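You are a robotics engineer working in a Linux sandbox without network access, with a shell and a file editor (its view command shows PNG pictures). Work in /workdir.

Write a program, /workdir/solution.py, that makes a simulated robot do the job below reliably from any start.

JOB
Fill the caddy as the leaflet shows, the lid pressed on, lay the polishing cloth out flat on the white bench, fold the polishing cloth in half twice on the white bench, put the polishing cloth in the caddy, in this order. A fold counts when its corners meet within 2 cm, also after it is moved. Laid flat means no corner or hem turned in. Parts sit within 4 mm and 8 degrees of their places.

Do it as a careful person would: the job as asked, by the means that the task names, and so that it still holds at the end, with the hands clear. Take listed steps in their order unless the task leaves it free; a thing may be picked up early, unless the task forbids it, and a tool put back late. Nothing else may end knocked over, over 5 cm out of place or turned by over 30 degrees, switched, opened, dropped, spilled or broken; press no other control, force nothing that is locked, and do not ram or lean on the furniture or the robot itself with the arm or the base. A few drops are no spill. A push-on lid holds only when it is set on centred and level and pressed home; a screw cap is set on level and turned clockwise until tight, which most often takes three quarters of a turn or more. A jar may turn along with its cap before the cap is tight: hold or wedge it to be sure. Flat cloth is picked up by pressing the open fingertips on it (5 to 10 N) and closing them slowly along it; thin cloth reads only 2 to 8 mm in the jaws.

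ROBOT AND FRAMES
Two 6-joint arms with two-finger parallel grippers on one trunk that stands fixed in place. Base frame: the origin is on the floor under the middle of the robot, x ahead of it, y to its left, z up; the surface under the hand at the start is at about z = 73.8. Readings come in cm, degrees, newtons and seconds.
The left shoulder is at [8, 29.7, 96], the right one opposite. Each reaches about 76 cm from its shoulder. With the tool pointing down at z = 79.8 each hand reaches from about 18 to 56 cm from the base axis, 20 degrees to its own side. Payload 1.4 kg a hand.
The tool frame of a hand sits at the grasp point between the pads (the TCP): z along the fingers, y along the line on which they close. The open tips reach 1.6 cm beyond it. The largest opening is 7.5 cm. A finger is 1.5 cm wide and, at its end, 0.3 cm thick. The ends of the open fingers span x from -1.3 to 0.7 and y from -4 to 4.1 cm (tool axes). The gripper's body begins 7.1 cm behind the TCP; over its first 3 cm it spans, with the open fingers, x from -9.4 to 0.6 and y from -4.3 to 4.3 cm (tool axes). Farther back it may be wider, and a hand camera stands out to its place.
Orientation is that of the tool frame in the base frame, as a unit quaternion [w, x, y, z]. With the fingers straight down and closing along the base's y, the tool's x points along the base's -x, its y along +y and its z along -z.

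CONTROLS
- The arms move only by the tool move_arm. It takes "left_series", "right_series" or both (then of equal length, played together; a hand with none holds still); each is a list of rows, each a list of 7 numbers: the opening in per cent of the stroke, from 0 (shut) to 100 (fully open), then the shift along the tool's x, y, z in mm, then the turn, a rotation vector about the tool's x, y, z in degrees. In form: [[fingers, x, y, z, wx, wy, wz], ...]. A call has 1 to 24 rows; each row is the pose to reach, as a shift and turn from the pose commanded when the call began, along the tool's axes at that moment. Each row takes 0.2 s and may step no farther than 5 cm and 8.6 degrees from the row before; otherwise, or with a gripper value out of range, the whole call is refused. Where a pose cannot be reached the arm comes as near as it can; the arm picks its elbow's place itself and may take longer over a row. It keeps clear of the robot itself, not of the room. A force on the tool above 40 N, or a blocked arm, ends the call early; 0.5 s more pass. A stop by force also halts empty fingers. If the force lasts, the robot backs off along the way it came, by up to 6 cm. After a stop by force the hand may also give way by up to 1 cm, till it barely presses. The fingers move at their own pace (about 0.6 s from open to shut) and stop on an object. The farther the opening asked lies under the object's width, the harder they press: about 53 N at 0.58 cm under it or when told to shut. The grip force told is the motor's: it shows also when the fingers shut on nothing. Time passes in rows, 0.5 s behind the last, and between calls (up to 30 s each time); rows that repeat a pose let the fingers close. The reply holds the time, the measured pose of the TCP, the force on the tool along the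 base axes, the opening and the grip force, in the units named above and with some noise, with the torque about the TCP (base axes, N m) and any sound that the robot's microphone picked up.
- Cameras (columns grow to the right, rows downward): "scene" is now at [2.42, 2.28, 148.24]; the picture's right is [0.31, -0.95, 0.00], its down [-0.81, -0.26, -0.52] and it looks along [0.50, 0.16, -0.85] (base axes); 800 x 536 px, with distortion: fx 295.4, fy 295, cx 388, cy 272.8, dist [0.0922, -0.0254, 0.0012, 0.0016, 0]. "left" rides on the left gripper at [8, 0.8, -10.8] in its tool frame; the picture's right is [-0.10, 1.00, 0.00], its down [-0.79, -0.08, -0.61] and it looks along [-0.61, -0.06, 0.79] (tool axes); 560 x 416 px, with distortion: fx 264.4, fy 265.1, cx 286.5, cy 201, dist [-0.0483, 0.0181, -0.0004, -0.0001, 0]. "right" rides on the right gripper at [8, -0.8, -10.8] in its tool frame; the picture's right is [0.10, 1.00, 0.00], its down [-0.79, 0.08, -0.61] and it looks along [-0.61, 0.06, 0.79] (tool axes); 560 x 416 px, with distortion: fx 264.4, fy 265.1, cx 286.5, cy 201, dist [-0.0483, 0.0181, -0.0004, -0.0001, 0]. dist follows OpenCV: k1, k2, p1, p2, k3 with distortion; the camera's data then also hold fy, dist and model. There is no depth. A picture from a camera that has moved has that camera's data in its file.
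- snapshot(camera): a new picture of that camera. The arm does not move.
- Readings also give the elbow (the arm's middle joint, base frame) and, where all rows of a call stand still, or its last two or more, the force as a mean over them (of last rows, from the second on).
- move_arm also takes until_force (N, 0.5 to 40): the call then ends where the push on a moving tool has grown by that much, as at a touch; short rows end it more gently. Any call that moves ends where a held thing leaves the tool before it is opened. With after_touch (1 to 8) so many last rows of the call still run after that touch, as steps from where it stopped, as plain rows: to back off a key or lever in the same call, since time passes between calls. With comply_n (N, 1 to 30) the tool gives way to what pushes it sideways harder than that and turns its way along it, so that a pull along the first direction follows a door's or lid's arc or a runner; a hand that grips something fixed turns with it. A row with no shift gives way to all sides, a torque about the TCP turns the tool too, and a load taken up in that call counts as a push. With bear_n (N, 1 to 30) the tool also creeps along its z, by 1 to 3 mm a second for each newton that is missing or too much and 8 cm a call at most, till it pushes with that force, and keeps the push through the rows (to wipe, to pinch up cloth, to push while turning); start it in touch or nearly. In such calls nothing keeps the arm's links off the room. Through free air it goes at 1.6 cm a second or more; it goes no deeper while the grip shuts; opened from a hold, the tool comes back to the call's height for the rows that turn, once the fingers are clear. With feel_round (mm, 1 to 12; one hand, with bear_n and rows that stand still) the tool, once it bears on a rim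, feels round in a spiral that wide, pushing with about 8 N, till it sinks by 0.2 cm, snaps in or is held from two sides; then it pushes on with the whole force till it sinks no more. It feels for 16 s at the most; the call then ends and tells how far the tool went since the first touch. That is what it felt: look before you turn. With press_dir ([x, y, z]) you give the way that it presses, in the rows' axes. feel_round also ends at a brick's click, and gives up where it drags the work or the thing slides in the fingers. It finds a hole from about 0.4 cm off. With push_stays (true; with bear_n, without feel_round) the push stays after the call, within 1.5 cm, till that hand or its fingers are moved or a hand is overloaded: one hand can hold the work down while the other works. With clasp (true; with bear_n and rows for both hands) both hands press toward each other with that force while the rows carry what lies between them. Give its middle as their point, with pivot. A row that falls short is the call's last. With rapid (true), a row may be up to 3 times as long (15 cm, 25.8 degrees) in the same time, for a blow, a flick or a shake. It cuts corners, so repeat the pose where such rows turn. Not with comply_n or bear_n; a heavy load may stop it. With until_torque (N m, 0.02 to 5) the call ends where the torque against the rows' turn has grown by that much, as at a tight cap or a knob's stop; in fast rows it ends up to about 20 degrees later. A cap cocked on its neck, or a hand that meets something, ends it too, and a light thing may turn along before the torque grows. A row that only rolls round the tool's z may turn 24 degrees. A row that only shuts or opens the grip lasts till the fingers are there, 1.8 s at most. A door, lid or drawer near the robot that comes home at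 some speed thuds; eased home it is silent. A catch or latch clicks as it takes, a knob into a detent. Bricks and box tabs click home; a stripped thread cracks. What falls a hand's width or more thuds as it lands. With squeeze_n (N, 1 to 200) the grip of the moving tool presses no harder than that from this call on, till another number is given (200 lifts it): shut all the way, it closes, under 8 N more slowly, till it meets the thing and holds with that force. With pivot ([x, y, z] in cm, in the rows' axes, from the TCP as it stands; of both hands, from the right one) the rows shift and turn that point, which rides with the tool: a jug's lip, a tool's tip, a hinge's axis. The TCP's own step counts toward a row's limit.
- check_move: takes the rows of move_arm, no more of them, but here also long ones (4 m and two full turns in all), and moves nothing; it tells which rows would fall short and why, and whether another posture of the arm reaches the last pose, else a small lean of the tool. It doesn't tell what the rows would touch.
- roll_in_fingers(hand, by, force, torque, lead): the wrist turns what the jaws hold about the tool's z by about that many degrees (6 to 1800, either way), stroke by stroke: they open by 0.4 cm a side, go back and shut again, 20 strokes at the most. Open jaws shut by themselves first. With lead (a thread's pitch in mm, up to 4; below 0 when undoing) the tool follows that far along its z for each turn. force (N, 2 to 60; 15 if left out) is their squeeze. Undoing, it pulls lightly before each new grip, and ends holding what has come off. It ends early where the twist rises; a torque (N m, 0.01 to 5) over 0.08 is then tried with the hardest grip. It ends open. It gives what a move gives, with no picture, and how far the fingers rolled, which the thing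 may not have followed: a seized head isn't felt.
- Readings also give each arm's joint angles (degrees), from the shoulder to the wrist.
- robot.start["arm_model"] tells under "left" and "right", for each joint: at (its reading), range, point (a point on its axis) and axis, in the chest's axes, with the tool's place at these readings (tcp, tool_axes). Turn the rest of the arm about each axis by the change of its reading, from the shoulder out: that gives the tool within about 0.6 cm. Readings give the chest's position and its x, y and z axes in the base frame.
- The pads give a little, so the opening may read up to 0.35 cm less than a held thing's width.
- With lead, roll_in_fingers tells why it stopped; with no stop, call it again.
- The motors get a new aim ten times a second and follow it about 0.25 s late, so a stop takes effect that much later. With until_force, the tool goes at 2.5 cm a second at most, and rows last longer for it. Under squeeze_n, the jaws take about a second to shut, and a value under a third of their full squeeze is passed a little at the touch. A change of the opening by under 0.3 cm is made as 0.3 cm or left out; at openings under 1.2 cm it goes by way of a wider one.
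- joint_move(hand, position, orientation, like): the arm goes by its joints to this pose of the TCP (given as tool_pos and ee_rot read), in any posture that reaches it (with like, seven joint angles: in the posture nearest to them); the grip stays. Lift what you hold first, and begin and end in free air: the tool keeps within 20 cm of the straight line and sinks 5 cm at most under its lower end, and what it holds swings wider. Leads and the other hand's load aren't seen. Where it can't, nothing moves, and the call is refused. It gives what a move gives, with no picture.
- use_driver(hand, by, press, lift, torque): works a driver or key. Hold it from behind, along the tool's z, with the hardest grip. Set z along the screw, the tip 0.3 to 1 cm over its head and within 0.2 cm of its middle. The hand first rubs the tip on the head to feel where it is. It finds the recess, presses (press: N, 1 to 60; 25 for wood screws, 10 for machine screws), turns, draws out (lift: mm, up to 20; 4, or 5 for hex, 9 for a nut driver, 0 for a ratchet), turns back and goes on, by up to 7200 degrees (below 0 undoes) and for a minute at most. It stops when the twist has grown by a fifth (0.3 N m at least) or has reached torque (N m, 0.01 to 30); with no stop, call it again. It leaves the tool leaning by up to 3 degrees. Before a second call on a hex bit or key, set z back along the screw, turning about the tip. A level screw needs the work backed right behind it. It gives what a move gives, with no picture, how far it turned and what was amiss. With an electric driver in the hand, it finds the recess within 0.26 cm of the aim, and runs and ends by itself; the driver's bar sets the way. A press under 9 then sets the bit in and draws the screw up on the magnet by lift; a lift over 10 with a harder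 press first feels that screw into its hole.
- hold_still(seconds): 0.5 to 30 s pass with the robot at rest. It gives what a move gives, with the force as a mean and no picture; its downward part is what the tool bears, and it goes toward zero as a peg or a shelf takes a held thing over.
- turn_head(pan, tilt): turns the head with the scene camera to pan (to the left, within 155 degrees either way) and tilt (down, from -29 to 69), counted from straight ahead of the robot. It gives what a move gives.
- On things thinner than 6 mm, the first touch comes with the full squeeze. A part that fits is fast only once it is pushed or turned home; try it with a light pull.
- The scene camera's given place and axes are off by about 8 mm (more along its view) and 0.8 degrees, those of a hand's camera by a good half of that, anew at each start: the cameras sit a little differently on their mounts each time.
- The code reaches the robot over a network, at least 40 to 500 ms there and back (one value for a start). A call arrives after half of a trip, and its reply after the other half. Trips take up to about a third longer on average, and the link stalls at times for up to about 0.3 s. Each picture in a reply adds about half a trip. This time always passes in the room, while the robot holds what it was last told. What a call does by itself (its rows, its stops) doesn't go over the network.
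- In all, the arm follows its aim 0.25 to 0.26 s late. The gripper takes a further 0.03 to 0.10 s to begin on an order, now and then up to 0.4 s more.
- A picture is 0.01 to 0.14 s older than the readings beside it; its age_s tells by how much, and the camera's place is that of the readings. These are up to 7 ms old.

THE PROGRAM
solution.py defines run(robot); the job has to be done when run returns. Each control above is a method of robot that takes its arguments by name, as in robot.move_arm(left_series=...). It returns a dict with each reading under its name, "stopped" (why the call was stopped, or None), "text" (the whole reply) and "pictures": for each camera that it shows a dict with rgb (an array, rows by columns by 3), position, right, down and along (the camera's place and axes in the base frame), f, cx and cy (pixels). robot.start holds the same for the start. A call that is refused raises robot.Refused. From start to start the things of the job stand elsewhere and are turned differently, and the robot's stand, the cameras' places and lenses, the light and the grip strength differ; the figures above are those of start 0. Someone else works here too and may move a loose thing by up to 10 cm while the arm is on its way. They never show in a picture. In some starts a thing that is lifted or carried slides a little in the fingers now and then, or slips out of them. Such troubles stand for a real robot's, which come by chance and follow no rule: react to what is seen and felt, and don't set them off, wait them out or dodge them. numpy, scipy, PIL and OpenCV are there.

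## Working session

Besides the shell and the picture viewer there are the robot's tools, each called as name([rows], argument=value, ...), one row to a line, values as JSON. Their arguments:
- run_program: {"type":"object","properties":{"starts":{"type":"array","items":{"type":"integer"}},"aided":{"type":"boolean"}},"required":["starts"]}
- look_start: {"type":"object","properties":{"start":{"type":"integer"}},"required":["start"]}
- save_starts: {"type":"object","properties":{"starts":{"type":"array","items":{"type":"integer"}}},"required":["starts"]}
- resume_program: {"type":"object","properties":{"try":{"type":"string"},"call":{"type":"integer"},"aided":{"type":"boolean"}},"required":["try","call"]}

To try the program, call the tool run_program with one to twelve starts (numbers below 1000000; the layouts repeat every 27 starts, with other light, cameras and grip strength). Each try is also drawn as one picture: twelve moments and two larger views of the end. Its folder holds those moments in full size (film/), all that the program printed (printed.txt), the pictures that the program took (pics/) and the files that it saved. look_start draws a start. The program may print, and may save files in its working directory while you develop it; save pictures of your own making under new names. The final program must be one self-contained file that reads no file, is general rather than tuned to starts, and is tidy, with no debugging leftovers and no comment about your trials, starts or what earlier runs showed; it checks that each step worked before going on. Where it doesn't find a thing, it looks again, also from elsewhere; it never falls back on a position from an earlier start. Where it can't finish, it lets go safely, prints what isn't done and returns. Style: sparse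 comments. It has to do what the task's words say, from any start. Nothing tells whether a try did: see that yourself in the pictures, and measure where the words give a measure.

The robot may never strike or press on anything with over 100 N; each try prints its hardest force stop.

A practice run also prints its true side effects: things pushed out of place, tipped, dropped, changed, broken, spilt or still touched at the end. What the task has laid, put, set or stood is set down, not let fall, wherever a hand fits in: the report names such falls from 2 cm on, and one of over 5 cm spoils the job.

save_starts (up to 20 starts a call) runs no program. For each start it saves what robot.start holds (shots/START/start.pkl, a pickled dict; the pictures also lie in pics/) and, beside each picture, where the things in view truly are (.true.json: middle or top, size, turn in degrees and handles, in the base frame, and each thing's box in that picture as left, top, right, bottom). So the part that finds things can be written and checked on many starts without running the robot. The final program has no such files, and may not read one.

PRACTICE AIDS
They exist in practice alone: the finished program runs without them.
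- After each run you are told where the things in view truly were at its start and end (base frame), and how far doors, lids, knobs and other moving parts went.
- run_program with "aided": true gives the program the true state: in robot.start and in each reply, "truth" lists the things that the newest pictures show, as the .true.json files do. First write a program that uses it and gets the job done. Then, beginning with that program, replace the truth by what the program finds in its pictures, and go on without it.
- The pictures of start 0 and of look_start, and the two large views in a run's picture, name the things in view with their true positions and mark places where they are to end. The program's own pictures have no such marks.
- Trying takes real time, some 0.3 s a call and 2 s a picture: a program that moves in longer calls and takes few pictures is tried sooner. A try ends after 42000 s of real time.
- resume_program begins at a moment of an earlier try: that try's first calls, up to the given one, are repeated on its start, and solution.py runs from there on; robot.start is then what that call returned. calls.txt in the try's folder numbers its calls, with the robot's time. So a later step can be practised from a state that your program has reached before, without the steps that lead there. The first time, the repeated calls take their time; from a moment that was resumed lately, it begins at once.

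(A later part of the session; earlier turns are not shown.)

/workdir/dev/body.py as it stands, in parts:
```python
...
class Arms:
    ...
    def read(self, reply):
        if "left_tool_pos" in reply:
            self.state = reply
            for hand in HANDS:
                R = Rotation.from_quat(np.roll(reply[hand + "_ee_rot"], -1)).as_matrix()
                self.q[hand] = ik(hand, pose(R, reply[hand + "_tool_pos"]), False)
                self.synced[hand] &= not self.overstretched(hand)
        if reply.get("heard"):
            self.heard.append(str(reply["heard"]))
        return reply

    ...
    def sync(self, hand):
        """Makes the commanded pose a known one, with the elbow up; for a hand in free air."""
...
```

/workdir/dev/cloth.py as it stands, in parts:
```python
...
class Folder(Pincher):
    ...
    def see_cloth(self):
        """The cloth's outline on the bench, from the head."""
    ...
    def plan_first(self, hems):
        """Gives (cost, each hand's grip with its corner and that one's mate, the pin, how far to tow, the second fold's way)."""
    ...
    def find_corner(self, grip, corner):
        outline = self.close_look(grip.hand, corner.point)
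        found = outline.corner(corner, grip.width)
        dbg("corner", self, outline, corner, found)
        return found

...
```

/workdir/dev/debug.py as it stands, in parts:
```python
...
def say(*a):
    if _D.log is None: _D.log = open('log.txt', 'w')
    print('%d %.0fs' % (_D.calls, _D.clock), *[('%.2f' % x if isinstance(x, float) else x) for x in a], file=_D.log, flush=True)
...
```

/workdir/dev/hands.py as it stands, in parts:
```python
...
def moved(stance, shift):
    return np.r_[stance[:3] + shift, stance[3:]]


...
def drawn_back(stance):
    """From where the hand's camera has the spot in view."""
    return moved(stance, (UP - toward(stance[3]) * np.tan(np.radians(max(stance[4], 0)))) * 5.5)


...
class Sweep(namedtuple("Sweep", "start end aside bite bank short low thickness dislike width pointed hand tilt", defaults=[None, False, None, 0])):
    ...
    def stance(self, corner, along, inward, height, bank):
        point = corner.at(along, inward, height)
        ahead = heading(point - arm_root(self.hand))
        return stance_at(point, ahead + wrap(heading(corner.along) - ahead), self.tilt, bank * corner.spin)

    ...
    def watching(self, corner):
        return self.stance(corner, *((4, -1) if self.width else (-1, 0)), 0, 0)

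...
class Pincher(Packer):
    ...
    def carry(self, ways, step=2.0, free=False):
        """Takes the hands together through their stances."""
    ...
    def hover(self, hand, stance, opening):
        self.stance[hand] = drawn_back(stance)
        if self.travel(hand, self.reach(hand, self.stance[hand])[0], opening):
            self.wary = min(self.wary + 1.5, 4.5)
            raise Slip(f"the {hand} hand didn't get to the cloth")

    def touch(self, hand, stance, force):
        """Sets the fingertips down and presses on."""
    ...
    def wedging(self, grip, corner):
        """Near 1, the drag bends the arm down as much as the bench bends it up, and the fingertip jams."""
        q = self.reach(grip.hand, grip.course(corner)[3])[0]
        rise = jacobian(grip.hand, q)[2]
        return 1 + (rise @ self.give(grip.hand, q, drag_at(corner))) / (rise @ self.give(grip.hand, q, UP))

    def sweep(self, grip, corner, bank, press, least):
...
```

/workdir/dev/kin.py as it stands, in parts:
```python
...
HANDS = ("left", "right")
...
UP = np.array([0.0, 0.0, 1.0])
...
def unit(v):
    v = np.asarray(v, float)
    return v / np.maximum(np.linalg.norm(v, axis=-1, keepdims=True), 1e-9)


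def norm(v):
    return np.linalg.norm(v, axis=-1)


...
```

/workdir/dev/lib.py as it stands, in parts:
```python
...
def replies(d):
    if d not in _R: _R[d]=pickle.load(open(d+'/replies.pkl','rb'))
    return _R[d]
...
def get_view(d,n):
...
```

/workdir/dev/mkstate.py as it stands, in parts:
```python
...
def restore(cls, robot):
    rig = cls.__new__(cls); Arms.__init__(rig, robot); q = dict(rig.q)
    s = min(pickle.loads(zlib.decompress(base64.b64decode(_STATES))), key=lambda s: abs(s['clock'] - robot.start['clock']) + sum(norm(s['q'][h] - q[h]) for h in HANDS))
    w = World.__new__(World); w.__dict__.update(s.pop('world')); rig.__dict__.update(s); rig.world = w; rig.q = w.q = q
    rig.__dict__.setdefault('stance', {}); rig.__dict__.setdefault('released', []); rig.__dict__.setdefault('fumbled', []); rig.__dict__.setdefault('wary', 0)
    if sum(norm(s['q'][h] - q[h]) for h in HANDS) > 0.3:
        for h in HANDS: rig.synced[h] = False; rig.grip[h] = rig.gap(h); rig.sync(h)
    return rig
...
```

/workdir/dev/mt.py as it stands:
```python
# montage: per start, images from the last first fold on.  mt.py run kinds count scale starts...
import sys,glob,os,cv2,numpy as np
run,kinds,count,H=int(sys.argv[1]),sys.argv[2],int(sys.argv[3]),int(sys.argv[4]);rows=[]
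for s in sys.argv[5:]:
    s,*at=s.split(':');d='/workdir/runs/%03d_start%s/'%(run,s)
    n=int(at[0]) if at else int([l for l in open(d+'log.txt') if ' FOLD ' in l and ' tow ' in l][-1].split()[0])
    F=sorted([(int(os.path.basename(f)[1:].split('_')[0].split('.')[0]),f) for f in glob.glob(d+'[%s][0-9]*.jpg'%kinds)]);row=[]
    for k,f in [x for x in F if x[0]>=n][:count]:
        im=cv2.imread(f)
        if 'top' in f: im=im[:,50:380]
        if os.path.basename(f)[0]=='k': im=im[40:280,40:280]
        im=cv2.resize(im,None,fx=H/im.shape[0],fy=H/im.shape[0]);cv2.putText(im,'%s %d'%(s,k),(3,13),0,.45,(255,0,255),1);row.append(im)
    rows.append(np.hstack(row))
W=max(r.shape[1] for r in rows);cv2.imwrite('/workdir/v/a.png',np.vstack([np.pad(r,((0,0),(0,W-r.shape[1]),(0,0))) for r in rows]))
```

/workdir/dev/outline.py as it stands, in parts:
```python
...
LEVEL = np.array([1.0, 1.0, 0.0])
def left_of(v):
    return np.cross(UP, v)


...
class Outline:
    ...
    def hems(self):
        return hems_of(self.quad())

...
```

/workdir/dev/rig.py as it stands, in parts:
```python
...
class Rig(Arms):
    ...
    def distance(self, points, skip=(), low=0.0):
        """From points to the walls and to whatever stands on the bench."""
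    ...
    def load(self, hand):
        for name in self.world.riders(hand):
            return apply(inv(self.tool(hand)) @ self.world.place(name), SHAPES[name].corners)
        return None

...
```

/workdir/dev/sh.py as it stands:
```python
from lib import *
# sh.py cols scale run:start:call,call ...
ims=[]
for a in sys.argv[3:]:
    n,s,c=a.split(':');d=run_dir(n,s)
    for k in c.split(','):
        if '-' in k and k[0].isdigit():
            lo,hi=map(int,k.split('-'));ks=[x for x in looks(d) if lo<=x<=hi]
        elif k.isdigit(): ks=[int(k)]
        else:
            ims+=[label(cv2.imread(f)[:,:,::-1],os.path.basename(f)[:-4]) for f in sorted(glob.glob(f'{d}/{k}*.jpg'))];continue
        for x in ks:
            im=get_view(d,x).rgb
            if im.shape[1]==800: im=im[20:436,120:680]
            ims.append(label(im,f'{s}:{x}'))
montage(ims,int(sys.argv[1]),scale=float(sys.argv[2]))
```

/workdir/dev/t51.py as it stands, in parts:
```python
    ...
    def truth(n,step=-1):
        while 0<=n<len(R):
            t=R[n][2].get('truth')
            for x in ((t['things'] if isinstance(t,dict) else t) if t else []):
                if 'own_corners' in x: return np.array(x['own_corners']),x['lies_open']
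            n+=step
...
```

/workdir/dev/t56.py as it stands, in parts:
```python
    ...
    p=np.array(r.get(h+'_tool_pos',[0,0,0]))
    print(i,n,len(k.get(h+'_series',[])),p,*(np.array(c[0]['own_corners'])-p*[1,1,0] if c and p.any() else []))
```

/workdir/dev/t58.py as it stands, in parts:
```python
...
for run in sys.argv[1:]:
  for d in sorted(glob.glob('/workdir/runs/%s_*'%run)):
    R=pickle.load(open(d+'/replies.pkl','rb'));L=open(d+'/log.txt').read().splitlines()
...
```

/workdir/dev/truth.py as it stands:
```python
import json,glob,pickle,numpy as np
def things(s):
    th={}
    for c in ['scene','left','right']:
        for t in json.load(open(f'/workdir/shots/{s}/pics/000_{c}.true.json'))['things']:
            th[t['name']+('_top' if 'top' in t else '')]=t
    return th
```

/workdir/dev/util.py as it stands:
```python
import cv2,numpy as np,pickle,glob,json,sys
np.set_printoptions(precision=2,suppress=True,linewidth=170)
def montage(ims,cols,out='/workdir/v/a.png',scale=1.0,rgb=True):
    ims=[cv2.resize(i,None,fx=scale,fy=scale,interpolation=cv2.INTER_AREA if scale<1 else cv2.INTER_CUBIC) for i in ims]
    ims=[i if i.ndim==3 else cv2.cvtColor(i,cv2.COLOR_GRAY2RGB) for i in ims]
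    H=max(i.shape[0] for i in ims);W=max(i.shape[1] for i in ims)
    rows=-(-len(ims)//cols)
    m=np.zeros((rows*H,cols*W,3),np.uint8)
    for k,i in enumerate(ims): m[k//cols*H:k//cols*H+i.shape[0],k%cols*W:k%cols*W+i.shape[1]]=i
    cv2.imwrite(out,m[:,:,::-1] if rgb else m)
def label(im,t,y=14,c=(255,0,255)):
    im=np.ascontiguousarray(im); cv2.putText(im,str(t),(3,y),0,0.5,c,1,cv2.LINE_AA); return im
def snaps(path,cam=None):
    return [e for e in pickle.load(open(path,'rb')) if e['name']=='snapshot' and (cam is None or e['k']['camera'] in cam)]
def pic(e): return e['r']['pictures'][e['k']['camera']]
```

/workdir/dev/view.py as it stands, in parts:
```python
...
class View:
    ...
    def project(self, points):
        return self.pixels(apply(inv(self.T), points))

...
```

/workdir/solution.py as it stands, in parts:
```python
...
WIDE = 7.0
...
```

```bash
cd /workdir/dev && cat mkstate.py; python mkstate.py 127:182:s313 127:177:s395 127:186:s363 116:149:s291 && cat > c23.py <<'E'

def run(robot):
    rig = restore(Folder, robot); rig.sides = []
    outline = rig.see_cloth()
    cost, holds, pin, tow, _ = rig.plan_first(outline.hems())
    holds = [list(h) for h in holds]
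    for hold, other in (holds, holds[::-1]):
        pin = other[0]._replace(tilt=36).stance(other[1], 2, 6, 0, 0)
        rig.hover(hold[0].hand, hold[0].watching(hold[1]), WIDE); rig.hover(other[0].hand, pin, WIDE); rig.touch(other[0].hand, pin, 4)
        for tilt, bank, press in TRIALS:
            grip, corner, _ = hold; hand = grip.hand; grip = grip._replace(tilt=tilt)
            corner = hold[1] = rig.find_corner(grip, corner) or corner
            say('TRIAL', hand, tilt, bank, press, float(rig.wedging(grip, corner)))
            rig.sweep(grip, corner, bank, press, 9)
            rig.carry({hand: [moved(rig.stance[hand], UP - corner.inward * 3), drawn_back(grip.watching(corner))]}); rig.sync(hand)
        rig.carry({other[0].hand: [moved(pin, UP * 6)]})
TRIALS = [(24, 15, 3), (24, 25, 3), (18, 25, 3), (24, 15, 5), (18, 15, 3), (12, 15, 3)]
MAXN = 7; LIMIT = 1800; DOWN = 1
E
python build.py state c23
```

```text
import sys,pickle,base64,zlib,glob,numpy as np
# mkstate run:start:stage ...  -> dev/state.py
S=[]
for a in sys.argv[1:]:
    n,s,st=a.split(':');d=glob.glob(f'/workdir/runs/{int(n):03d}_start{s}*')[0]
    S.append(pickle.load(open(f'{d}/state_{st}.pkl','rb')));S[-1]['clock']=[float(l.split()[1][:-1]) for l in open(d+'/log.txt') if l.strip().endswith('STAGE '+st)][0]
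open('/workdir/dev/state.py','w').write('''

import pickle, base64, zlib
_STATES = %r
def restore(cls, robot):
    rig = cls.__new__(cls); Arms.__init__(rig, robot); q = dict(rig.q)
    s = min(pickle.loads(zlib.decompress(base64.b64decode(_STATES))), key=lambda s: abs(s['clock'] - robot.start['clock']) + sum(norm(s['q'][h] - q[h]) for h in HANDS))
    w = World.__new__(World); w.__dict__.update(s.pop('world')); rig.__dict__.update(s); rig.world = w; rig.q = w.q = q
    rig.__dict__.setdefault('stance', {}); rig.__dict__.setdefault('released', []); rig.__dict__.setdefault('fumbled', []); rig.__dict__.setdefault('wary', 0)
    if sum(norm(s['q'][h] - q[h]) for h in HANDS) > 0.3:
        for h in HANDS: rig.synced[h] = False; rig.grip[h] = rig.gap(h); rig.sync(h)
    return rig
''' % base64.b64encode(zlib.compress(pickle.dumps(S))))
3122 lines
```

resume_program(try="127_start182", call=313, aided=true)

```text
start 182: the program ran to its end; ended at 871 s after 115 calls; force stops 0; side effects: none; picture: runs/128_start182/film.png
truly, at the start (base frame, cm): caddy middle [54.7, -29.8, 75.8], turned -99.0 degrees; beeswax tin middle [55.5, 11.2, 76.5], turned 168.0 degrees; round wax brush middle [65.0, -6.9, 79.8], turned -145.0 degrees; small oil flask middle [67.5, 3.7, 78.4], turned -41.0 degrees; cork block middle [44.9, -8.5, 76.7], turned 156.0 degrees; tin lid middle [49.4, 1.6, 74.8], turned 81.0 degrees; polishing cloth middle [46.5, 22.4, 76.4], its own corners [[51.8, 20.7, 74.3], [56.8, 24.5, 77.0], [46.6, 27.8, 77.2], [34.5, 20.6, 74.3]], 21% lying open; white bench top [63.6, 0.8, 74.3], turned -89.0 degrees; caddy top [50.8, -29.2, 74.8], turned -99.0 degrees; brush stand middle [56.9, -12.3, 75.5], turned -89.0 degrees
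truly, at the end (base frame, cm): caddy middle [54.8, -29.7, 75.8], turned -99.0 degrees; beeswax tin middle [66.7, -24.2, 77.1], turned 130.0 degrees; round wax brush middle [66.2, -29.3, 80.4], turned -163.0 degrees; small oil flask middle [65.0, -33.8, 79.0], turned -60.0 degrees; cork block middle [64.2, -39.3, 77.3], turned 81.0 degrees; tin lid middle [66.7, -24.2, 78.9], turned 43.0 degrees; polishing cloth middle [48.7, 16.0, 74.4], its own corners [[64.7, 27.7, 75.7], [36.8, 33.1, 74.3], [32.1, 4.2, 74.5], [60.6, -0.2, 75.3]], 97% lying open; white bench top [63.6, 0.8, 74.3], turned -89.0 degrees; brush stand middle [56.9, -12.3, 75.5], turned -89.0 degrees
a99 real 698s
```

```bash
cd /workdir/dev; egrep 'TRIAL|under|sweep' ../runs/128_start182/log.txt | cut -d' ' -f3- | paste - - - | cut -c1-170; python sh.py 6 0.7 128:182:m
```

```text
TRIAL left 24 15 3 0.43	T l under 7.14 tip [2.9 4.9 2.9] b 36 l 0 1[-0.1 1.7 1.1] 	sweep left 15 7.14 1.40
TRIAL left 24 25 3 0.45	T l under 7.14 tip [2.9 4.8 3.0] b 36 l 0 1[0.3 1.4 0.0] 	sweep left 25 7.14 0.80
TRIAL left 18 25 3 0.47	T l under 7.14 tip [2.8 4.8 2.8] b 36 l 0 1[0.4 2.7 0.3] 	sweep left 25 7.14 0.60
TRIAL left 24 15 5 0.45	T l under 7.14 tip [2.8 4.7 2.8] b 36 l 0 1[-0.0 2.6 0.3] 	sweep left 15 7.14 0.60
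TRIAL left 18 15 3 0.47	T l under 7.14 tip [3.6 4.1 2.5] b 36 l 0 1[0.1 2.3 0.2] 	sweep left 15 7.14 0.10
TRIAL left 12 15 3 0.46	T l under 7.14 tip [2.9 4.8 2.9] b 36 l 0 1[-0.2 2.6 0.0] 	sweep left 15 7.14 0.60
TRIAL right 24 15 3 -0.58	T r under 7.03 tip [2.7 4.6 2.6] b -36 l 0 2[0.2 1.1 1.4] 	sweep right 15 7.03 1.30
TRIAL right 24 25 3 -0.58	T r under 7.03 tip [2.8 4.6 2.7] b -36 l 0 2[0.4 0.9 1.8] 	sweep right 25 7.03 1.50
TRIAL right 18 25 3 -0.53	T r under 7.03 tip [3.1 4.7 2.9] b -36 l 0 2[0.4 0.9 1.9] 	sweep right 25 7.03 1.50
TRIAL right 24 15 5 -0.57	T r under 7.03 tip [2.9 4.8 2.8] b -36 l 0 2[0.6 1.1 2.1] 	sweep right 15 7.03 1.80
TRIAL right 18 15 3 -0.53	T r under 7.03 tip [2.7 4.7 2.6] b -36 l 0 2[0.5 1.0 1.7] 	sweep right 15 7.03 1.60
TRIAL right 12 15 3 -0.46	T r under 7.03 tip [2.9 4.7 2.7] b -36 l 0 2[0.6 0.9 1.8] 	sweep right 15 7.03 1.60
```

View /workdir/v/a.png

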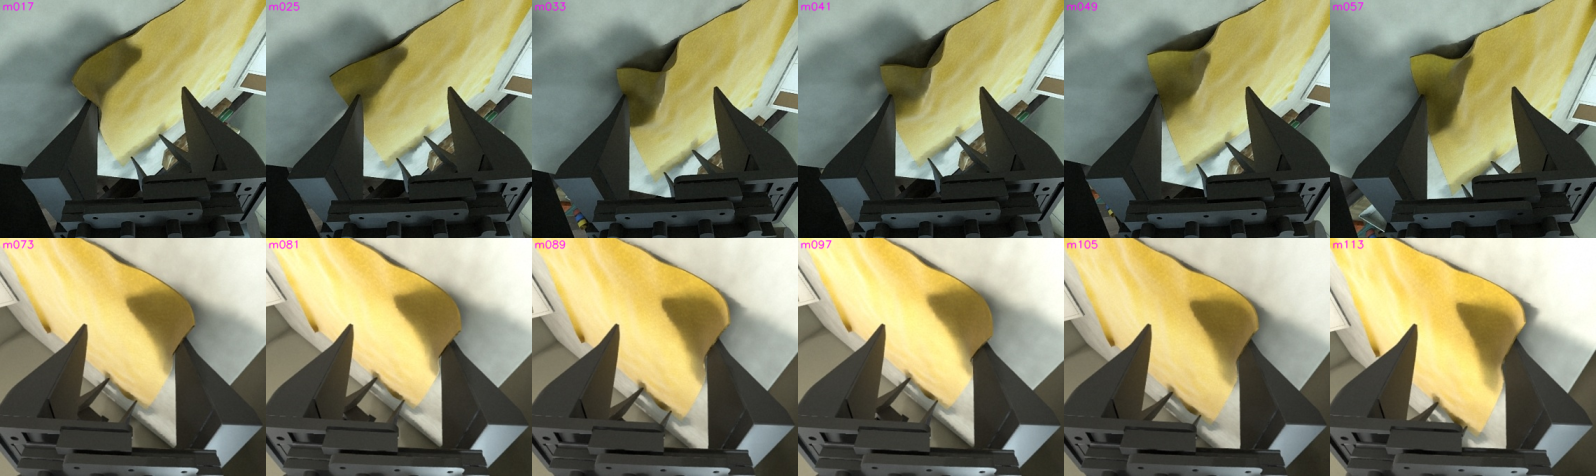

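```bash
cd /workdir/dev && cat > t61.py <<'E'
# first fold: per hand, climbed, corner drift during the sweep, and the final miss (along, short)
from lib import *
import re
np.set_printoptions(precision=1,suppress=True,linewidth=220)
def cor(r):
    t=r.get('truth');t=t['things'] if isinstance(t,dict) else t
    c=[x for x in t or [] if x['name']=='polishing cloth'];return np.array(c[0]['own_corners']) if c else None
def at(R,n):
    while cor(R[n][2]) is None or 'left_tool_pos' not in R[n][2]: n-=1
    return cor(R[n][2]),R[n][2]
for run in sys.argv[1:]:
  for d in sorted(glob.glob('/workdir/runs/%s_*'%run)):
    L=open(d+'/log.txt').read().splitlines();R=None
    for i,l in enumerate(L):
        if not(' T ' in l and ' down ' in l and re.search(r' b -?\d l',l)): continue
        R=R or pickle.load(open(d+'/replies.pkl','rb'));nd=int(l.split()[0]);no=int(L[[k for k in range(i,len(L)) if ' off ' in L[k]][0]].split()[0]);out=d[-3:]
        first={'l':'left','r':'right'}[l.split()[3]]
        for h in HANDS:
            j=max(k for k in range(i) if ' sweep '+h in L[k]);ns=int(L[j].split()[0]);nc=int(L[max(k for k in range(j) if ' corner ' in L[k])].split()[0])
            P0,_=at(R,nc);P1,s1=at(R,ns);k=np.argmin(norm(P1-s1[h+'_tool_pos']));Pd,sd=at(R,nd);Po,_=at(R,no)
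            m=min((k+1)%4,(k-1)%4,key=lambda x:norm(Po[x]-Po[k]));o=(m+2)%4;al=unit((Po[o]-Po[k])*LEVEL);inw=left_of(al)*np.sign(left_of(al)@(P0[m]-P0[k]));A=np.array([al,inw,UP]);B=np.array([al,-inw,UP])
            out+=' | %s%s c%s drift %s held %s mate %s miss %s z %.1f'%(h[0],'1' if h==first else '2',L[j].split()[-1][:3],'%.1f'%(A@(P1[k]-P0[k]))[0],B@(Pd[k]-sd[h+'_tool_pos']),(B@(Pd[m]-sd[h+'_tool_pos']))[:2],(B@(Po[k]-Po[m])),Po[m,2]-Po[:,2].min())
        print(re.sub(r' +',' ',out).replace('[ ','['))
E
python t61.py 116 127
```

```text
135 | l1 c0.1 drift -0.6 held [-4.1 -1.2 -1. ] mate [-3.7 -2.5] miss [-0.7 0.8 0.1] z 0.0 | r2 c0.2 drift 0.2 held [-2.4 0.2 -0.7] mate [-3.5 -1.2] miss [1. -1.2 0.5] z 0.8
136 | l1 c0.2 drift 0.3 held [-2.9 -1.5 -1. ] mate [-2.1 -1.7] miss [-1.2 -0.1 -0.1] z 0.9 | r2 c0.2 drift -0.4 held [-2. -1.1 -1. ] mate [-3.4 -2.1] miss [0.5 0.2 0.5] z 0.0
139 | l1 c0.2 drift 0.2 held [-2.2 1.3 -2.5] mate [-3.1 -2.3] miss [0.4 1.7 1.3] z 0.0 | r2 c0.2 drift 0.6 held [-4.2 0.3 -2.8] mate [-2.6 -2.5] miss [-1.2 2.6 0.7] z 1.4
140 | l1 c0.1 drift -0.3 held [-2.8 -0.2 -0.9] mate [-2.6 -1.9] miss [-0.2 0.9 0.4] z 0.0 | r2 c0.2 drift 0.5 held [-2.3 0.7 -1. ] mate [-3. -2.2] miss [0.4 1.1 1.1] z 0.2
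142 | l1 c0.2 drift -0.2 held [-3.8 -0.4 -2.1] mate [-2.4 -1.2] miss [-1.4 0.9 -0.3] z 0.5 | r2 c0.2 drift 1.0 held [-2.1 1.7 -1.8] mate [-4.1 -2.1] miss [1.8 0.2 2.5] z 0.0
143 | l1 c0.2 drift -0.0 held [-1.4 0.1 -2.7] mate [-2.4 -2.1] miss [1.1 0.5 1.5] z 0.0 | r2 c0.2 drift 0.1 held [-2.4 0.8 -2.4] mate [-0.4 -1. ] miss [-2. -0.7 1.9] z 0.0
145 | l1 c0.1 drift 0.1 held [-3.5 0.1 -1. ] mate [-4.2 -1.6] miss [0.6 0.2 0.5] z 0.4 | r2 c0.2 drift 1.9 held [-0.1 -1.3 -1.9] mate [-4.3 -1.8] miss [3.5 1. -1.1] z 1.1
147 | l1 c0.1 drift -0.1 held [-2.9 -0.4 -1. ] mate [-1.9 -2.4] miss [-0.8 0.6 0.4] z 0.0 | r2 c0.2 drift 0.8 held [-1.6 -0.2 0.1] mate [-2. -2.6] miss [-0.1 -0.1 0.5] z 0.6
149 | l1 c0.1 drift -0.7 held [-2.9 -0. -0.4] mate [-3.2 -2.8] miss [-0.2 0.6 1.2] z 0.0 | r2 c0.2 drift 0.5 held [-3.3 -0.6 -2. ] mate [-2.7 -2.8] miss [-0.4 0.8 1. ] z 1.0
149 | l1 c0.2 drift 0.5 held [-2.4 2.2 -2.3] mate [-3.1 -2. ] miss [0.4 1.3 1.6] z 0.0 | r2 c0.2 drift 0.7 held [-3.3 0.1 -2.3] mate [-3.6 -2.5] miss [-0.1 0.9 0.7] z 0.6
171 | l1 c1.3 drift -0.6 held [-3.1 0.5 -0.8] mate [-4.5 -0.7] miss [1.1 -0.1 1.1] z 0.7 | r2 c1.2 drift -0.4 held [-2.8 -0.1 -0.7] mate [-2. -1.8] miss [-0.7 1. 0.8] z 0.0
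173 | l1 c1.5 drift 0.1 held [-1.6 -0.1 -1.6] mate [-1.3 -1. ] miss [0.1 0.9 2.1] z 0.4 | r2 c0.0 drift 0.1 held [-2.8 1.5 -2.5] mate [-2.7 -2.8] miss [-0.6 1.7 0.5] z 0.0
174 | l1 c0.7 drift -0.1 held [-2.3 -0.8 -0. ] mate [-3. -1.5] miss [0.8 -1.4 -1. ] z 1.3 | r2 c0.4 drift -0.3 held [-1.7 -0.2 -0.3] mate [-0.8 -2.6] miss [-1.2 1.2 -1. ] z 1.0
177 | l1 c1.6 drift 0.3 held [-2.3 -0.4 -0.3] mate [-3.5 -1.2] miss [0.9 -0.3 0.7] z 0.5 | r2 c1.2 drift -0.3 held [-2.5 -0.2 -0.2] mate [-1. -1.7] miss [-1.6 0.7 -0.4] z 0.4
178 | l1 c1.7 drift 1.4 held [0.1 0.3 0.5] mate [-2.7 -0.6] miss [2.1 -2.2 0.5] z 0.0 | r2 c1.6 drift -0.0 held [-3.8 -0.3 -0.9] mate [-1.5 -2.1] miss [-1.9 0.4 -0.4] z 0.7
181 | l2 c1.3 drift -0.1 held [-1.5 -0.3 -0.7] mate [-3.5 -1.4] miss [1.5 -0.5 0.4] z 0.1 | r1 c1.4 drift 0.4 held [-3.3 0.1 0.2] mate [-2.8 -2.5] miss [-0.6 0.1 0.5] z 0.0
182 | l2 c0.0 drift 0.4 held [-2.4 0.7 -2.2] mate [-3.5 -1.4] miss [1.2 1.4 1.2] z 0.0 | r1 c1.2 drift 0.9 held [-0.9 0.2 0.4] mate [-1.8 -2.5] miss [0.2 0.5 0.5] z 0.1
183 | l2 c0.7 drift 0.6 held [-2. 0.1 -0.5] mate [-3. -1.2] miss [1.2 1.3 1.4] z 0.0 | r1 c1.3 drift 0.5 held [-2.8 -0.6 0.5] mate [-2.1 -1.9] miss [-1. -0.3 0.4] z 0.2
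186 | l1 c0.7 drift 0.6 held [-2.1 -0.1 -0.9] mate [-3.9 -1. ] miss [1.3 -0.3 0.1] z 0.0 | r2 c1.5 drift -0.1 held [-3.1 0.8 -1. ] mate [-2.9 -2.9] miss [-0.5 0.3 0.6] z 0.3
```

```bash
cd /workdir/dev && cat > t62.py <<'E'
# hand views of the stack's loose corner (before the stow sweep), with true corners
from lib import *
import re
ims=[]
for run in sys.argv[2:]:
  for d in sorted(glob.glob('/workdir/runs/%s_*'%run)):
    L=open(d+'/log.txt').read().splitlines()
    I=[i for i,l in enumerate(L) if ' FOLD ' in l and sys.argv[1] in l]
    if not I: continue
    c=[l for l in L[I[0]:] if ' corner ' in l]
    if not c: continue
    n=int(c[0].split()[0]);v=get_view(d,n);P=np.array(v.truth['polishing cloth']['own_corners']);P=P[norm(P-P[np.argmin(norm(P-v.T[:3,3]))])<8];u=v.project(P);m=u.mean(0).astype(int)
    im=np.pad(v.rgb,((150,150),(150,150),(0,0)))[m[1]+150-80:m[1]+150+80,m[0]+150-90:m[0]+150+90];im=cv2.resize(im,None,fx=2,fy=2,interpolation=cv2.INTER_CUBIC)
    for p in u: cv2.circle(im,tuple(((p-m+[90,80])*2).astype(int).tolist()),2,(255,0,0),-1)
    ims.append(label(im,'%s:%d %.1f'%(d[-3:],n,spatial.distance.pdist(P[:,:2]).max())))
montage(ims,6,scale=1)
E
python t62.py ' a0 ' 116 127
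```

```text
(no output)
```

View /workdir/v/a.png

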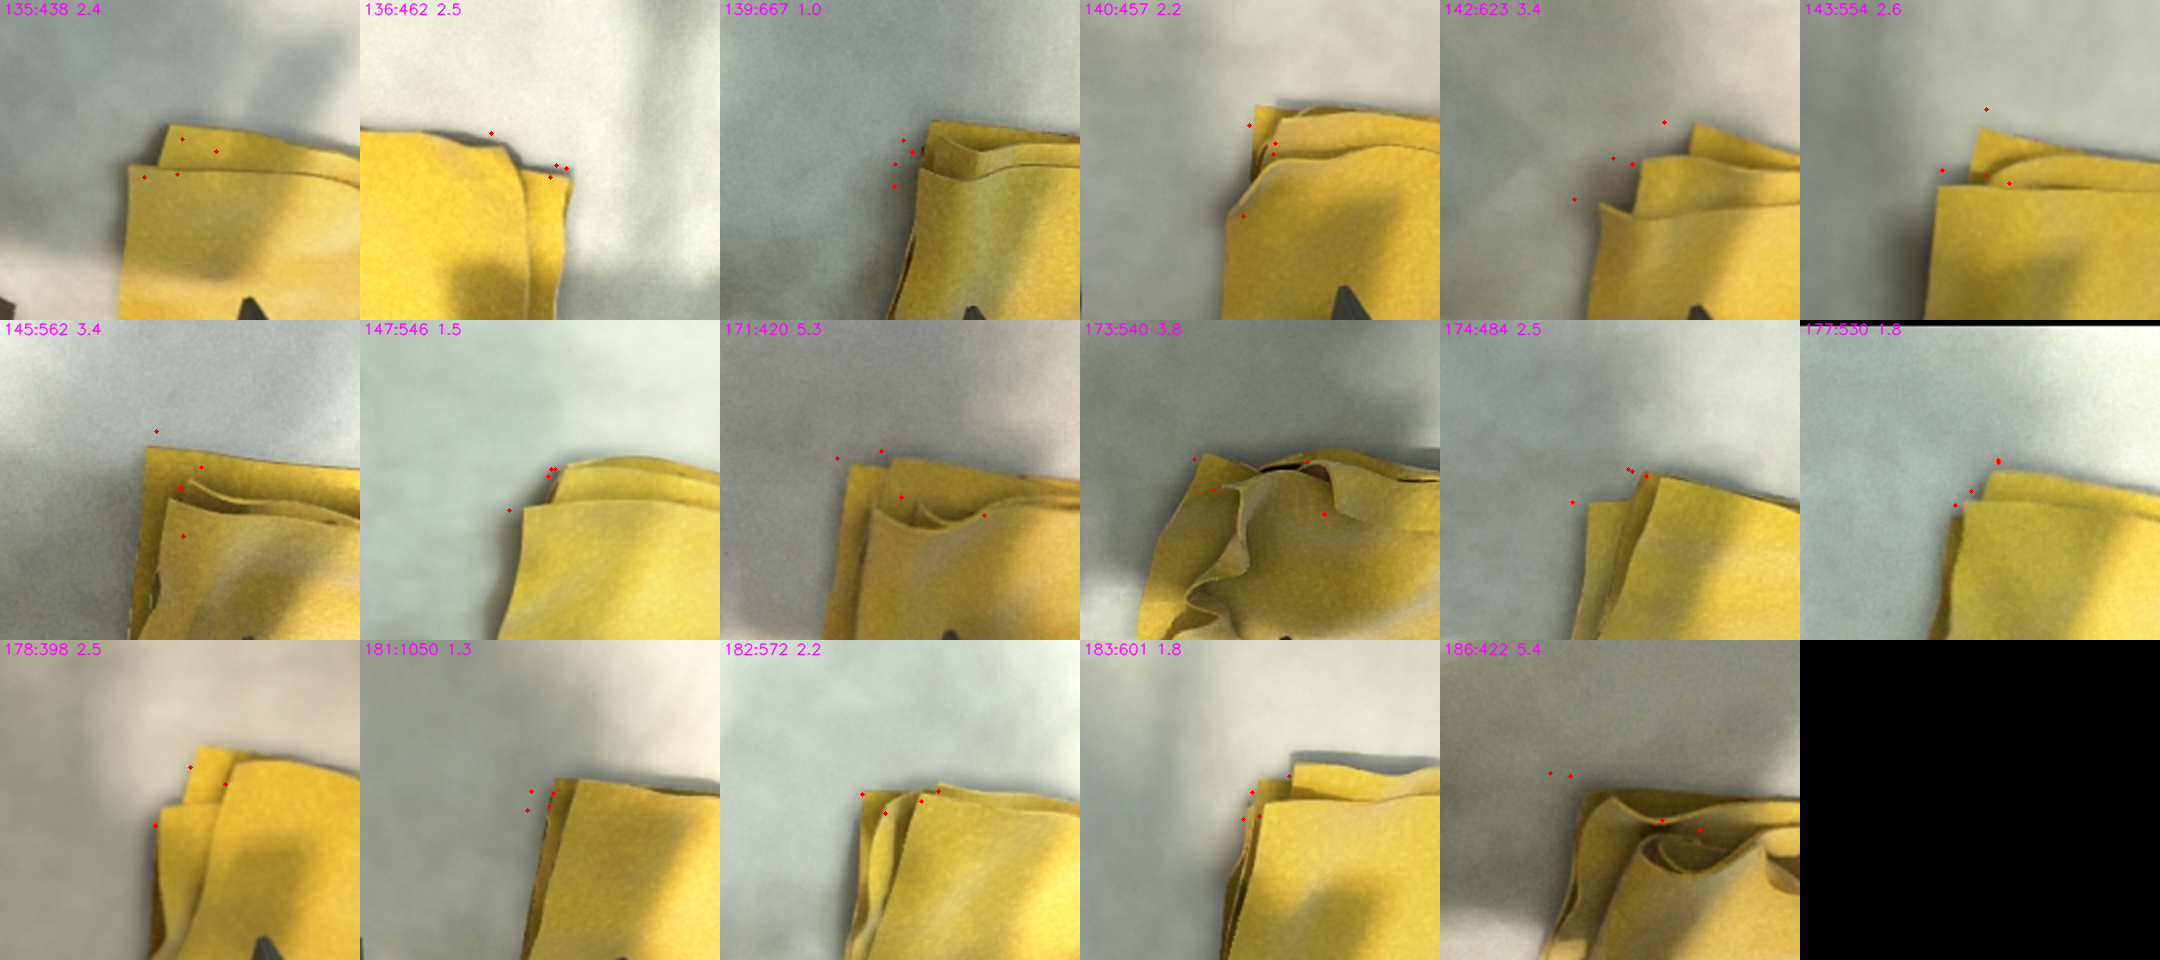

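```bash
cd /workdir/dev && for s in 171 175 178 181 182 183; do grep -B1 -E ' align -?[0-9.]+ \[[^]]*\]$' ../runs/127_start$s/log.txt | grep -v '^--' | paste - - | sed 's/roll[^t]*//g' | cut -c1-190; done; awk '$1>=385 && $1<=460' ../runs/127_start187/log.txt | egrep -v 'follow|obs|STAGE|touch|hold' | cut -c1-170 | head -30; python mt.py 127 c 8 220 187:270 175:200 175:330; cat rig.py
```

```text
255 411s   lay 0.00 l [16 22]>[13 21] tilt 0 bank 0 lean 0 r [13 44]>[ 9 42] tilt 0 bank 0 lean 0	255 411s   align 1.74 [ 3.43 -1.78]
221 442s   lay 0.13 l [17 20]>[19 25] tilt 0 bank 0 lean 0 r [12 42]>[15 46] tilt 0 bank 0 lean 0	221 442s   align -2.85 [-3.4   3.42]
245 512s   lay 0.07 l [16 24]>[19 25] tilt 0 bank 0 lean 0 r [14 46]>[15 46] tilt 12 bank 0 lean 0	245 512s   align 5.94 [-1.91  1.4 ]
306 736s   lay 0.03 l [16 24]>[19 25] tilt 0 bank 0 lean 0 r [11 46]>[15 46] tilt 0 bank 0 lean 4	306 736s   align -2.33 [-3.6  -0.13]
388 946s   lay 0.11 l [16 26]>[24 27] tilt 0 bank 0 lean 0 r [13 45]>[20 46] tilt 12 bank 0 lean 5	388 946s   align 1.42 [-7.34 -0.24]
455 1157s   lay 0.02 l [16 23]>[19 25] tilt 0 bank 0 lean 0 r [11 45]>[15 46] tilt 0 bank 0 lean 3	455 1157s   align -2.85 [-3.9   0.53]
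245 392s   lay 0.00 l [16 27]>[19 27] tilt 0 bank 0 lean 0 r [13 49]>[15 48] tilt 0 bank 0 lean 0	245 392s   align 0.69 [-2.35 -0.83]
803 1318s   lay 0.00 l [21 21]>[24 23] tilt 0 bank 0 lean 0 r [18 40]>[20 42] tilt 0 bank 0 lean 0	803 1318s   align 0.24 [-2.09  2.15]
286 538s   lay 0.00 l [17 18]>[13 21] tilt 0 bank 0 lean 0 r [10 39]>[ 9 42] tilt 0 bank 0 lean 0	286 538s   align -8.29 [2.13 1.46]
394 776s   lay 0.00 l [23 19]>[17 21] tilt 0 bank 0 lean 0 r [15 40]>[13 42] tilt 0 bank 0 lean 0	394 776s   align -10.14 [3.6  1.12]
388 563s CLOTH 0 area 0.50 flaw 15.23 open 0.48  
388 563s    route left 72 -2.82 [2.6  1.28]
388 563s SLIP the left arm has no free way
388 563s    route left 68 -2.82 [2.6 2.6]
388 563s    route left 68 -2.82 [2.6 2.6]
388 563s    route left 68 -2.82 [2.6 2.6]
389 563s CLOTH 0 area 0.50 flaw 15.27 open 0.48  
389 563s    route right 58 0.52 [2.6  2.32]
402 601s   pinch r 1.1/1 0.00 [51. 46. -4.] 
418 626s   pinch r 0.7/0 0.00 [51. 46. -4.] 
433 645s   pinch r 0.5/0 0.00 [51. 46. -4.] 
436 649s SLIP the cloth wasn't gripped
436 649s    route left 69 -2.97 [2.6 2.6]
436 649s    route left 69 -2.97 [2.6 2.6]
436 649s    route left 69 -2.97 [2.6 2.6]
436 649s    route right 60 0.30 [1.71 2.6 ]
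438 664s CLOTH 0 area 0.50 flaw 15.09 open 0.48  
438 664s    route right 60 0.80 [2.6 2.6]
451 686s   pinch r 0.9/0 0.25 [94. 35. -3.] 
451 686s    route left 44 -2.97 [ 2.6  -0.38]
451 686s SLIP the left arm has no free way
454 693s    route left 69 -2.98 [2.6 2.6]
454 693s    route left 69 -2.98 [2.6 2.6]
454 693s    route left 69 -2.98 [2.6 2.6]
454 693s    route right 64 0.80 [2.6 2.6]
456 709s CLOTH 0 area 0.50 flaw 15.82 open 0.47  
456 709s    route right 59 0.70 [2.6 2.5]


# ---------------------------------------------------------------- looking and moving

class Rig(Arms):
    """The arms and cameras in the room; poses here are true ones, as far as the pictures tell."""

    def __init__(self, robot):
        super().__init__(robot)
        views = {hand: View(robot.snapshot(camera=hand)["pictures"][hand]) for hand in HANDS}
        self.world = World({hand: inv(fk(hand, self.q[hand])) @ views[hand].told for hand in HANDS})
        self.world.q = self.q
        self.white = {}
        self.heap = np.zeros((0, 3))
        self.fingers_seen = {}
        for hand, view in views.items():
            view.hand, view.q = hand, self.q[hand]
            self.fingers_seen[hand] = self.gap(hand) > 7 and self.world.observe_fingers(view, self.gap(hand)) > 0.7

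    @property
    def bench(self):
        return self.world.place("bench")

    def tool(self, hand):
        return self.world.tool(hand, self.q[hand])

    def solve(self, hand, T, strict=True):
        q = ik(hand, T, strict)
        if q is None:
            return None
        q = q - self.world.joint_error(hand, q)
        if strict and ((q < JOINT_MIN) | (q > JOINT_MAX)).any():
            return None
        return np.clip(bent(q, JOINT_MIN[2]), JOINT_MIN, JOINT_MAX)

    def at_rest(self, hand, view):
        before, self.q[hand] = self.q[hand], ik(hand, view.told @ inv(self.world.mounts[hand]), False)
        return row_share(hand, before, self.q[hand]) < 0.04

    def look(self, hand=None):
        camera = hand or "scene"
        for _ in range(4):
            view = View(self.robot.snapshot(camera=camera)["pictures"][camera])
            if not hand or self.at_rest(hand, view):
                break
        view.hand = hand
        if hand:
            view.q = self.q[hand]
            self.world.arm_moved(hand, view.q)
            if not self.fingers_seen[hand] and self.gap(hand) > 4 and not self.world.riders(hand):
                self.fingers_seen[hand] = self.world.observe_fingers(view, self.gap(hand)) > 0.7
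        view.T = self.world.camera(view)
        back = inv(view.T)
        hidden = view.hull(apply(back, SHELF.corners + SHELF_AT), 3) & (hand is None)
        for other in HANDS:
            for points in gripper_parts(self.gap(other)):
                hidden |= view.hull(apply(back @ self.tool(other), points), 4)
            q = self.q[other] + self.world.joint_error(other, self.q[other])
            for a, b, radius in limbs(other, q) if other != hand else []:
                hidden |= view.hull(apply(back, np.vstack([a + BALL * (radius + 0.7), b + BALL * (radius + 0.7)])), 3)
        view.clear = ~hidden
        if "bench" in self.world.slot:
            self.balance(view)
        dbg("look", self, view)
        return view

    def balance(self, view):
        white, weight = bench_white(view, self.bench, ~self.cover(view, "bench"))
        total, sum_ = self.white.get(view.hand, (1e-3, 1e-3 * np.percentile(view.smooth, 70, axis=(0, 1))))
        self.white[view.hand] = total, sum_ = total + weight, sum_ + weight * white
        view.white = sum_ / total

    def cover(self, view, name):
        """The pixels in which other things stand before this one."""
        def far(thing):
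            return norm(self.world.place(thing)[:2, 3] - view.T[:2, 3])

        mask = np.zeros_like(view.clear)
        for other, on in self.world.on.items():
            if other in (name, "leaflet", self.world.on.get(name)) or self.world.on.get(name) in HANDS:
                continue
            if name in ("bench", "caddy") or on in HANDS or far(other) < far(name) - 1:
                mask |= view.hull(apply(inv(view.T) @ self.world.place(other), SHAPES[other].corners), 2)
        return mask

    def observe(self, view, name, need=0.5, commit=True):
        clear = view.clear
        edge_maps(view)
        view.clear = clear & ~self.cover(view, name)
        support = self.world.observe(view, name, need, commit)
        dbg("observe", self, view, name, support)
        view.clear = clear
        return support

    def in_sight(self, view, name):
        px = view.project(apply(self.world.place(name), np.vstack([P for _, P, _ in SHAPES[name].skin()])))
        return (view.shows(px) * (sample(np.float32(self.cover(view, name)), px) < 0.5)).mean()

    def distance(self, points, skip=(), low=0.0):
        """From points to the walls and to whatever stands on the bench."""
        local = apply(inv(self.bench), points)
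        room = np.minimum(BENCH_HALF[0] - local[..., 0], BENCH_HALF[1] - local[..., 1]) - 1.5
        beside = local[..., 1] + BENCH_HALF[1]
        room = np.minimum(room, np.maximum(beside + 1, local[..., 2] - 4))
        room = np.minimum(room, np.maximum(beside + 12, local[..., 2] - 19))
        for name in self.world.on:
            if name in skip or self.world.on[name] in HANDS:
                continue
            local = apply(inv(self.world.place(name)), points)
            if name == "leaflet":
                top = LEAFLET_FACE[2]
                before = local @ unit([-top[2], 0, top[0]])
                room = np.minimum(room, np.max([before, np.abs(local[..., 1]) - top[1], local[..., 2] - top[2]], 0) - 1)
            else:
                if name == "caddy":
                    in_tray = TRAY_HALF - np.abs(local - TRAY_MIDDLE)[..., :2].max(-1)
                    local[..., 2] += low + np.clip(in_tray, 0, CADDY_TOP - CADDY_FLOOR)
                near = (local[..., 2] ** 2 < 400) & (norm(local[..., :2]) < SHAPES[name].radius + 8)
                room[near] = np.minimum(room[near], SHAPES[name].distance(local[near]))
        if len(self.heap) and "cloth" not in skip:
            room = np.minimum(room, spatial.cKDTree(self.heap).query(points, distance_upper_bound=11)[0] - 2.5)
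        return np.minimum(room, 8)

    def rooms(self, hand, qs, gap, load=None, skip=()):
        """Free space round the arm and its load, for each set of joint readings: to things, the trunk and the other arm."""
        qs = [q + self.world.joint_error(hand, q) for q in qs]
        local = np.vstack(gripper_parts(gap))
        grounded = local[:, 2] > -2
        if load is not None:
            local, grounded = np.vstack([local, load]), np.r_[grounded, np.ones(len(load), bool)]
        balls = [limb_balls(hand, q) for q in qs]
        points = np.array([np.vstack([b, apply(fk(hand, q), local)]) for q, (b, _) in zip(qs, balls)])
        radii = np.r_[balls[0][1], np.zeros(len(local))]
        low = 1.3 * np.r_[0 * balls[0][1], grounded]
        things = (np.minimum(self.distance(points, skip, low), points[..., 2] - self.world.level + low) - radii).min(1)
        outer, size = points[:, 15:], radii[15:] + np.where(radii[15:] == CAMERA_SIZE, 4.0, 1.5)
        own = np.minimum(SHELF.distance(outer - SHELF_AT), norm(outer - arm_root(hand) + UP * 2) - 6) - size
        own = np.minimum(own.min(1), (norm(points[..., :2] - [-2, 0]) - radii).min(1) - 6)
        other, between = OTHER[hand], np.full(len(qs), 8.0)
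        if other not in skip:
            centres, sizes = limb_balls(other, self.q[other])
            jaws = apply(fk(other, self.q[other]), np.vstack(gripper_parts(self.gap(other)))[::3])
            balls = np.c_[np.vstack([centres, jaws]), np.r_[sizes, np.ones(len(jaws))]]
            between = [apart(np.c_[P, radii], balls) - 3.5 for P in points]
        return np.c_[things, own, between]

    def room(self, *arguments, **options):
        return self.rooms(*arguments, **options).min(1)

    def load(self, hand):
        for name in self.world.riders(hand):
            return apply(inv(self.tool(hand)) @ self.world.place(name), SHAPES[name].corners)
        return None

    def line(self, hand, goal, step=2.0, start=None, ease=True):
        """Joint readings along a straight way."""
        start = self.tool(hand) if start is None else start
        d = untwist(inv(start) @ goal)
        length = max(norm(d[:3]) / step, norm(d[3:]) / (2.2 * step), 0.01)
        t = np.linspace(0, 1, int(np.ceil(length)) + 1)[1:]
        if ease:
            t = np.r_[t[:-1], 1 - 0.25 * t[0], 1]
        return [self.solve(hand, blend(start, goal, k), False) for k in t]

    def go(self, hand, qs, grip=None, **options):
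        grip = self.grip[hand] if grip is None else grip
        return self.follow({hand: [(q, grip) for q in qs]}, **options)

    def glide(self, hand, goal, step=1.5, grip=None, **options):
        return self.go(hand, self.line(hand, goal, step), grip, **options)

    def jaws(self, hand, grip, rows=2, **options):
        return self.play({hand: [(self.order[hand], grip)] * rows}, **options)

    def detours(self, hand, ends):
        """Ways by the joints between two sets of readings, from the lowest to the most roundabout."""
        for out in (0, 9):
            for height, draw_in in ((0, 0), (8, 0), (12, 0), (16, 0), (20, 0), (25, 0), (25, 0.3), (34, 0.3)):
                sides = []
                for q in ends:
                    T = self.world.tool(hand, q)
                    up = shifted(T, UP * max(0, self.world.level + height - T[2, 3]) + [out * (T[0, 3] < 32), 0, 0])
                    sides.append([q] + self.line(hand, up, 1.5, T, False))
                middle = through(sides[0][-1], sides[1][-1])
                middle += np.outer(np.sin(np.linspace(0, np.pi, len(middle))), [0, -110, 60, 0, 0, 0]) * draw_in
                yield np.vstack([sides[0], middle, sides[1][::-1]])
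        dice = np.random.default_rng(0)
        for _ in range(80 * (not self.world.riders(hand))):
            yield through(ends[0], *(0.8 * a + 0.2 * b + dice.normal(0, 18, 6) for a, b in (ends, ends[::-1])), ends[1])

    def route(self, hand, goal, gap, load=None, skip=()):
        """The first way to the goal that has room to spare, else the one with most room."""
        ends = [self.q[hand], goal]
        tight = self.rooms(hand, ends, gap, load, skip)
        best = (-np.inf, None)
        for way in self.detours(hand, ends):
            way = np.clip(way, JOINT_MIN, JOINT_MAX)
            tips = np.array([fk(hand, q)[:3, 3] for q in way])
            allowed = np.min([tight[k] + 0.15 * norm(tips - tips[-k])[:, None] - 0.3 for k in (0, 1)], 0)
            spare = (self.rooms(hand, way, gap, load, skip) - np.minimum(allowed, 1.8)).min()
            if spare > best[0]:
                best = (spare, way)
            if spare > 0:
                break
        dbg("route", self, hand, len(best[1]), best[0], tight.min(1))
        if best[0] < -1.6:
            raise Blocked(f"the {hand} arm has no free way")
        return thinned(hand, best[1], 0.82 if self.synced[hand] and best[0] > 0 else 0.4)

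    def travel(self, hand, goal, grip=None, load=None, skip=()):
        """Takes a hand to a pose, or to joint readings, round whatever is in its way."""
        goal = goal if goal.ndim == 1 else self.solve(hand, goal, False)
        load = self.load(hand) if load is None else load
        for _ in range(4):
            why = self.go(hand, self.route(hand, goal, max(self.gap(hand), grip or 0), load, skip), grip)
            if not why and not self.synced[hand] and self.room(hand, [self.q[hand]], self.gap(hand), load)[0] > 1.5:
                self.sync(hand)
            if not why or not why.startswith("short"):
                return why
            # Held off by the robot's own body: lifting the wrist frees the camera.
            self.go(hand, [np.clip(self.q[hand] - [0, 0, 0, 24, 0, 0], JOINT_MIN - 2, JOINT_MAX)])
        return why

    def hides(self, hand, q, watch):
        """The share of the watched points that the arm hides from the head."""
        eye = np.array([2.0, 0.0, 148.0])
        centres, radii = limb_balls(hand, q)
        centres = np.vstack([centres, apply(fk(hand, q), [[-3, 0, -6], [0, 0, -1]])]) - eye
        aside = norm(np.cross(unit(watch - eye)[:, None], centres)) - np.r_[radii, 7, 5]
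        return (aside.min(1) < 2.5).mean()

    def park(self, hands=HANDS, watch=None, passing=()):
        """Draws arms back to where they hide least of the watched points, and let the other arm pass."""
        if watch is None:
            watch = plane_grid(self.bench @ pose(p=[-13, 0, 0]), (20, 45), 5).reshape(-1, 3)
        for hand in hands:
            qs = [np.array([heading(self.bench[:3, 0]) + SIDE[hand] * turn, *bend, 0, 0])
                  for turn in (-60, -25, -10, 5, 25, 50, 80) for bend in ((-48, 100, 80), (-45, 130, 50), (15, 85, 55))]
            qs = [q for q in qs if abs(q[0]) < JOINT_MAX[0]]
            room = self.room(hand, qs, STROKE, skip=[OTHER[hand]])
            cost = [20 * self.hides(hand, q, watch) + max(0, 5 - free) + 0.004 * np.abs(q - self.q[hand]).max()
                    + 0.5 * (q[1] > 0) for q, free in zip(qs, room)]
            for other in passing:
                cost += np.maximum([7 - apart(arm_balls(hand, q), arm_balls(OTHER[hand], other)) for q in qs], 0)
            for k in np.argsort(cost)[:3]:
                with contextlib.suppress(Blocked):
                    if np.abs(qs[k] - self.q[hand]).max() < 5 or not self.travel(hand, qs[k]):
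                        break


def through(*stops):
    return np.vstack([np.linspace(a, b, int(np.abs(b - a).max() / 2) + 2) for a, b in zip(stops, stops[1:])])


def thinned(hand, way, pace=0.82):
    """As few of the joint readings as make rows of a good length, with a soft end."""
    kept = [way[0]]
    for q, following in zip(way[1:], way[2:]):
        if row_share(hand, kept[-1], following) > pace:
            kept.append(q)
    return kept[1:] + [0.25 * kept[-1] + 0.75 * way[-1], way[-1]]
```

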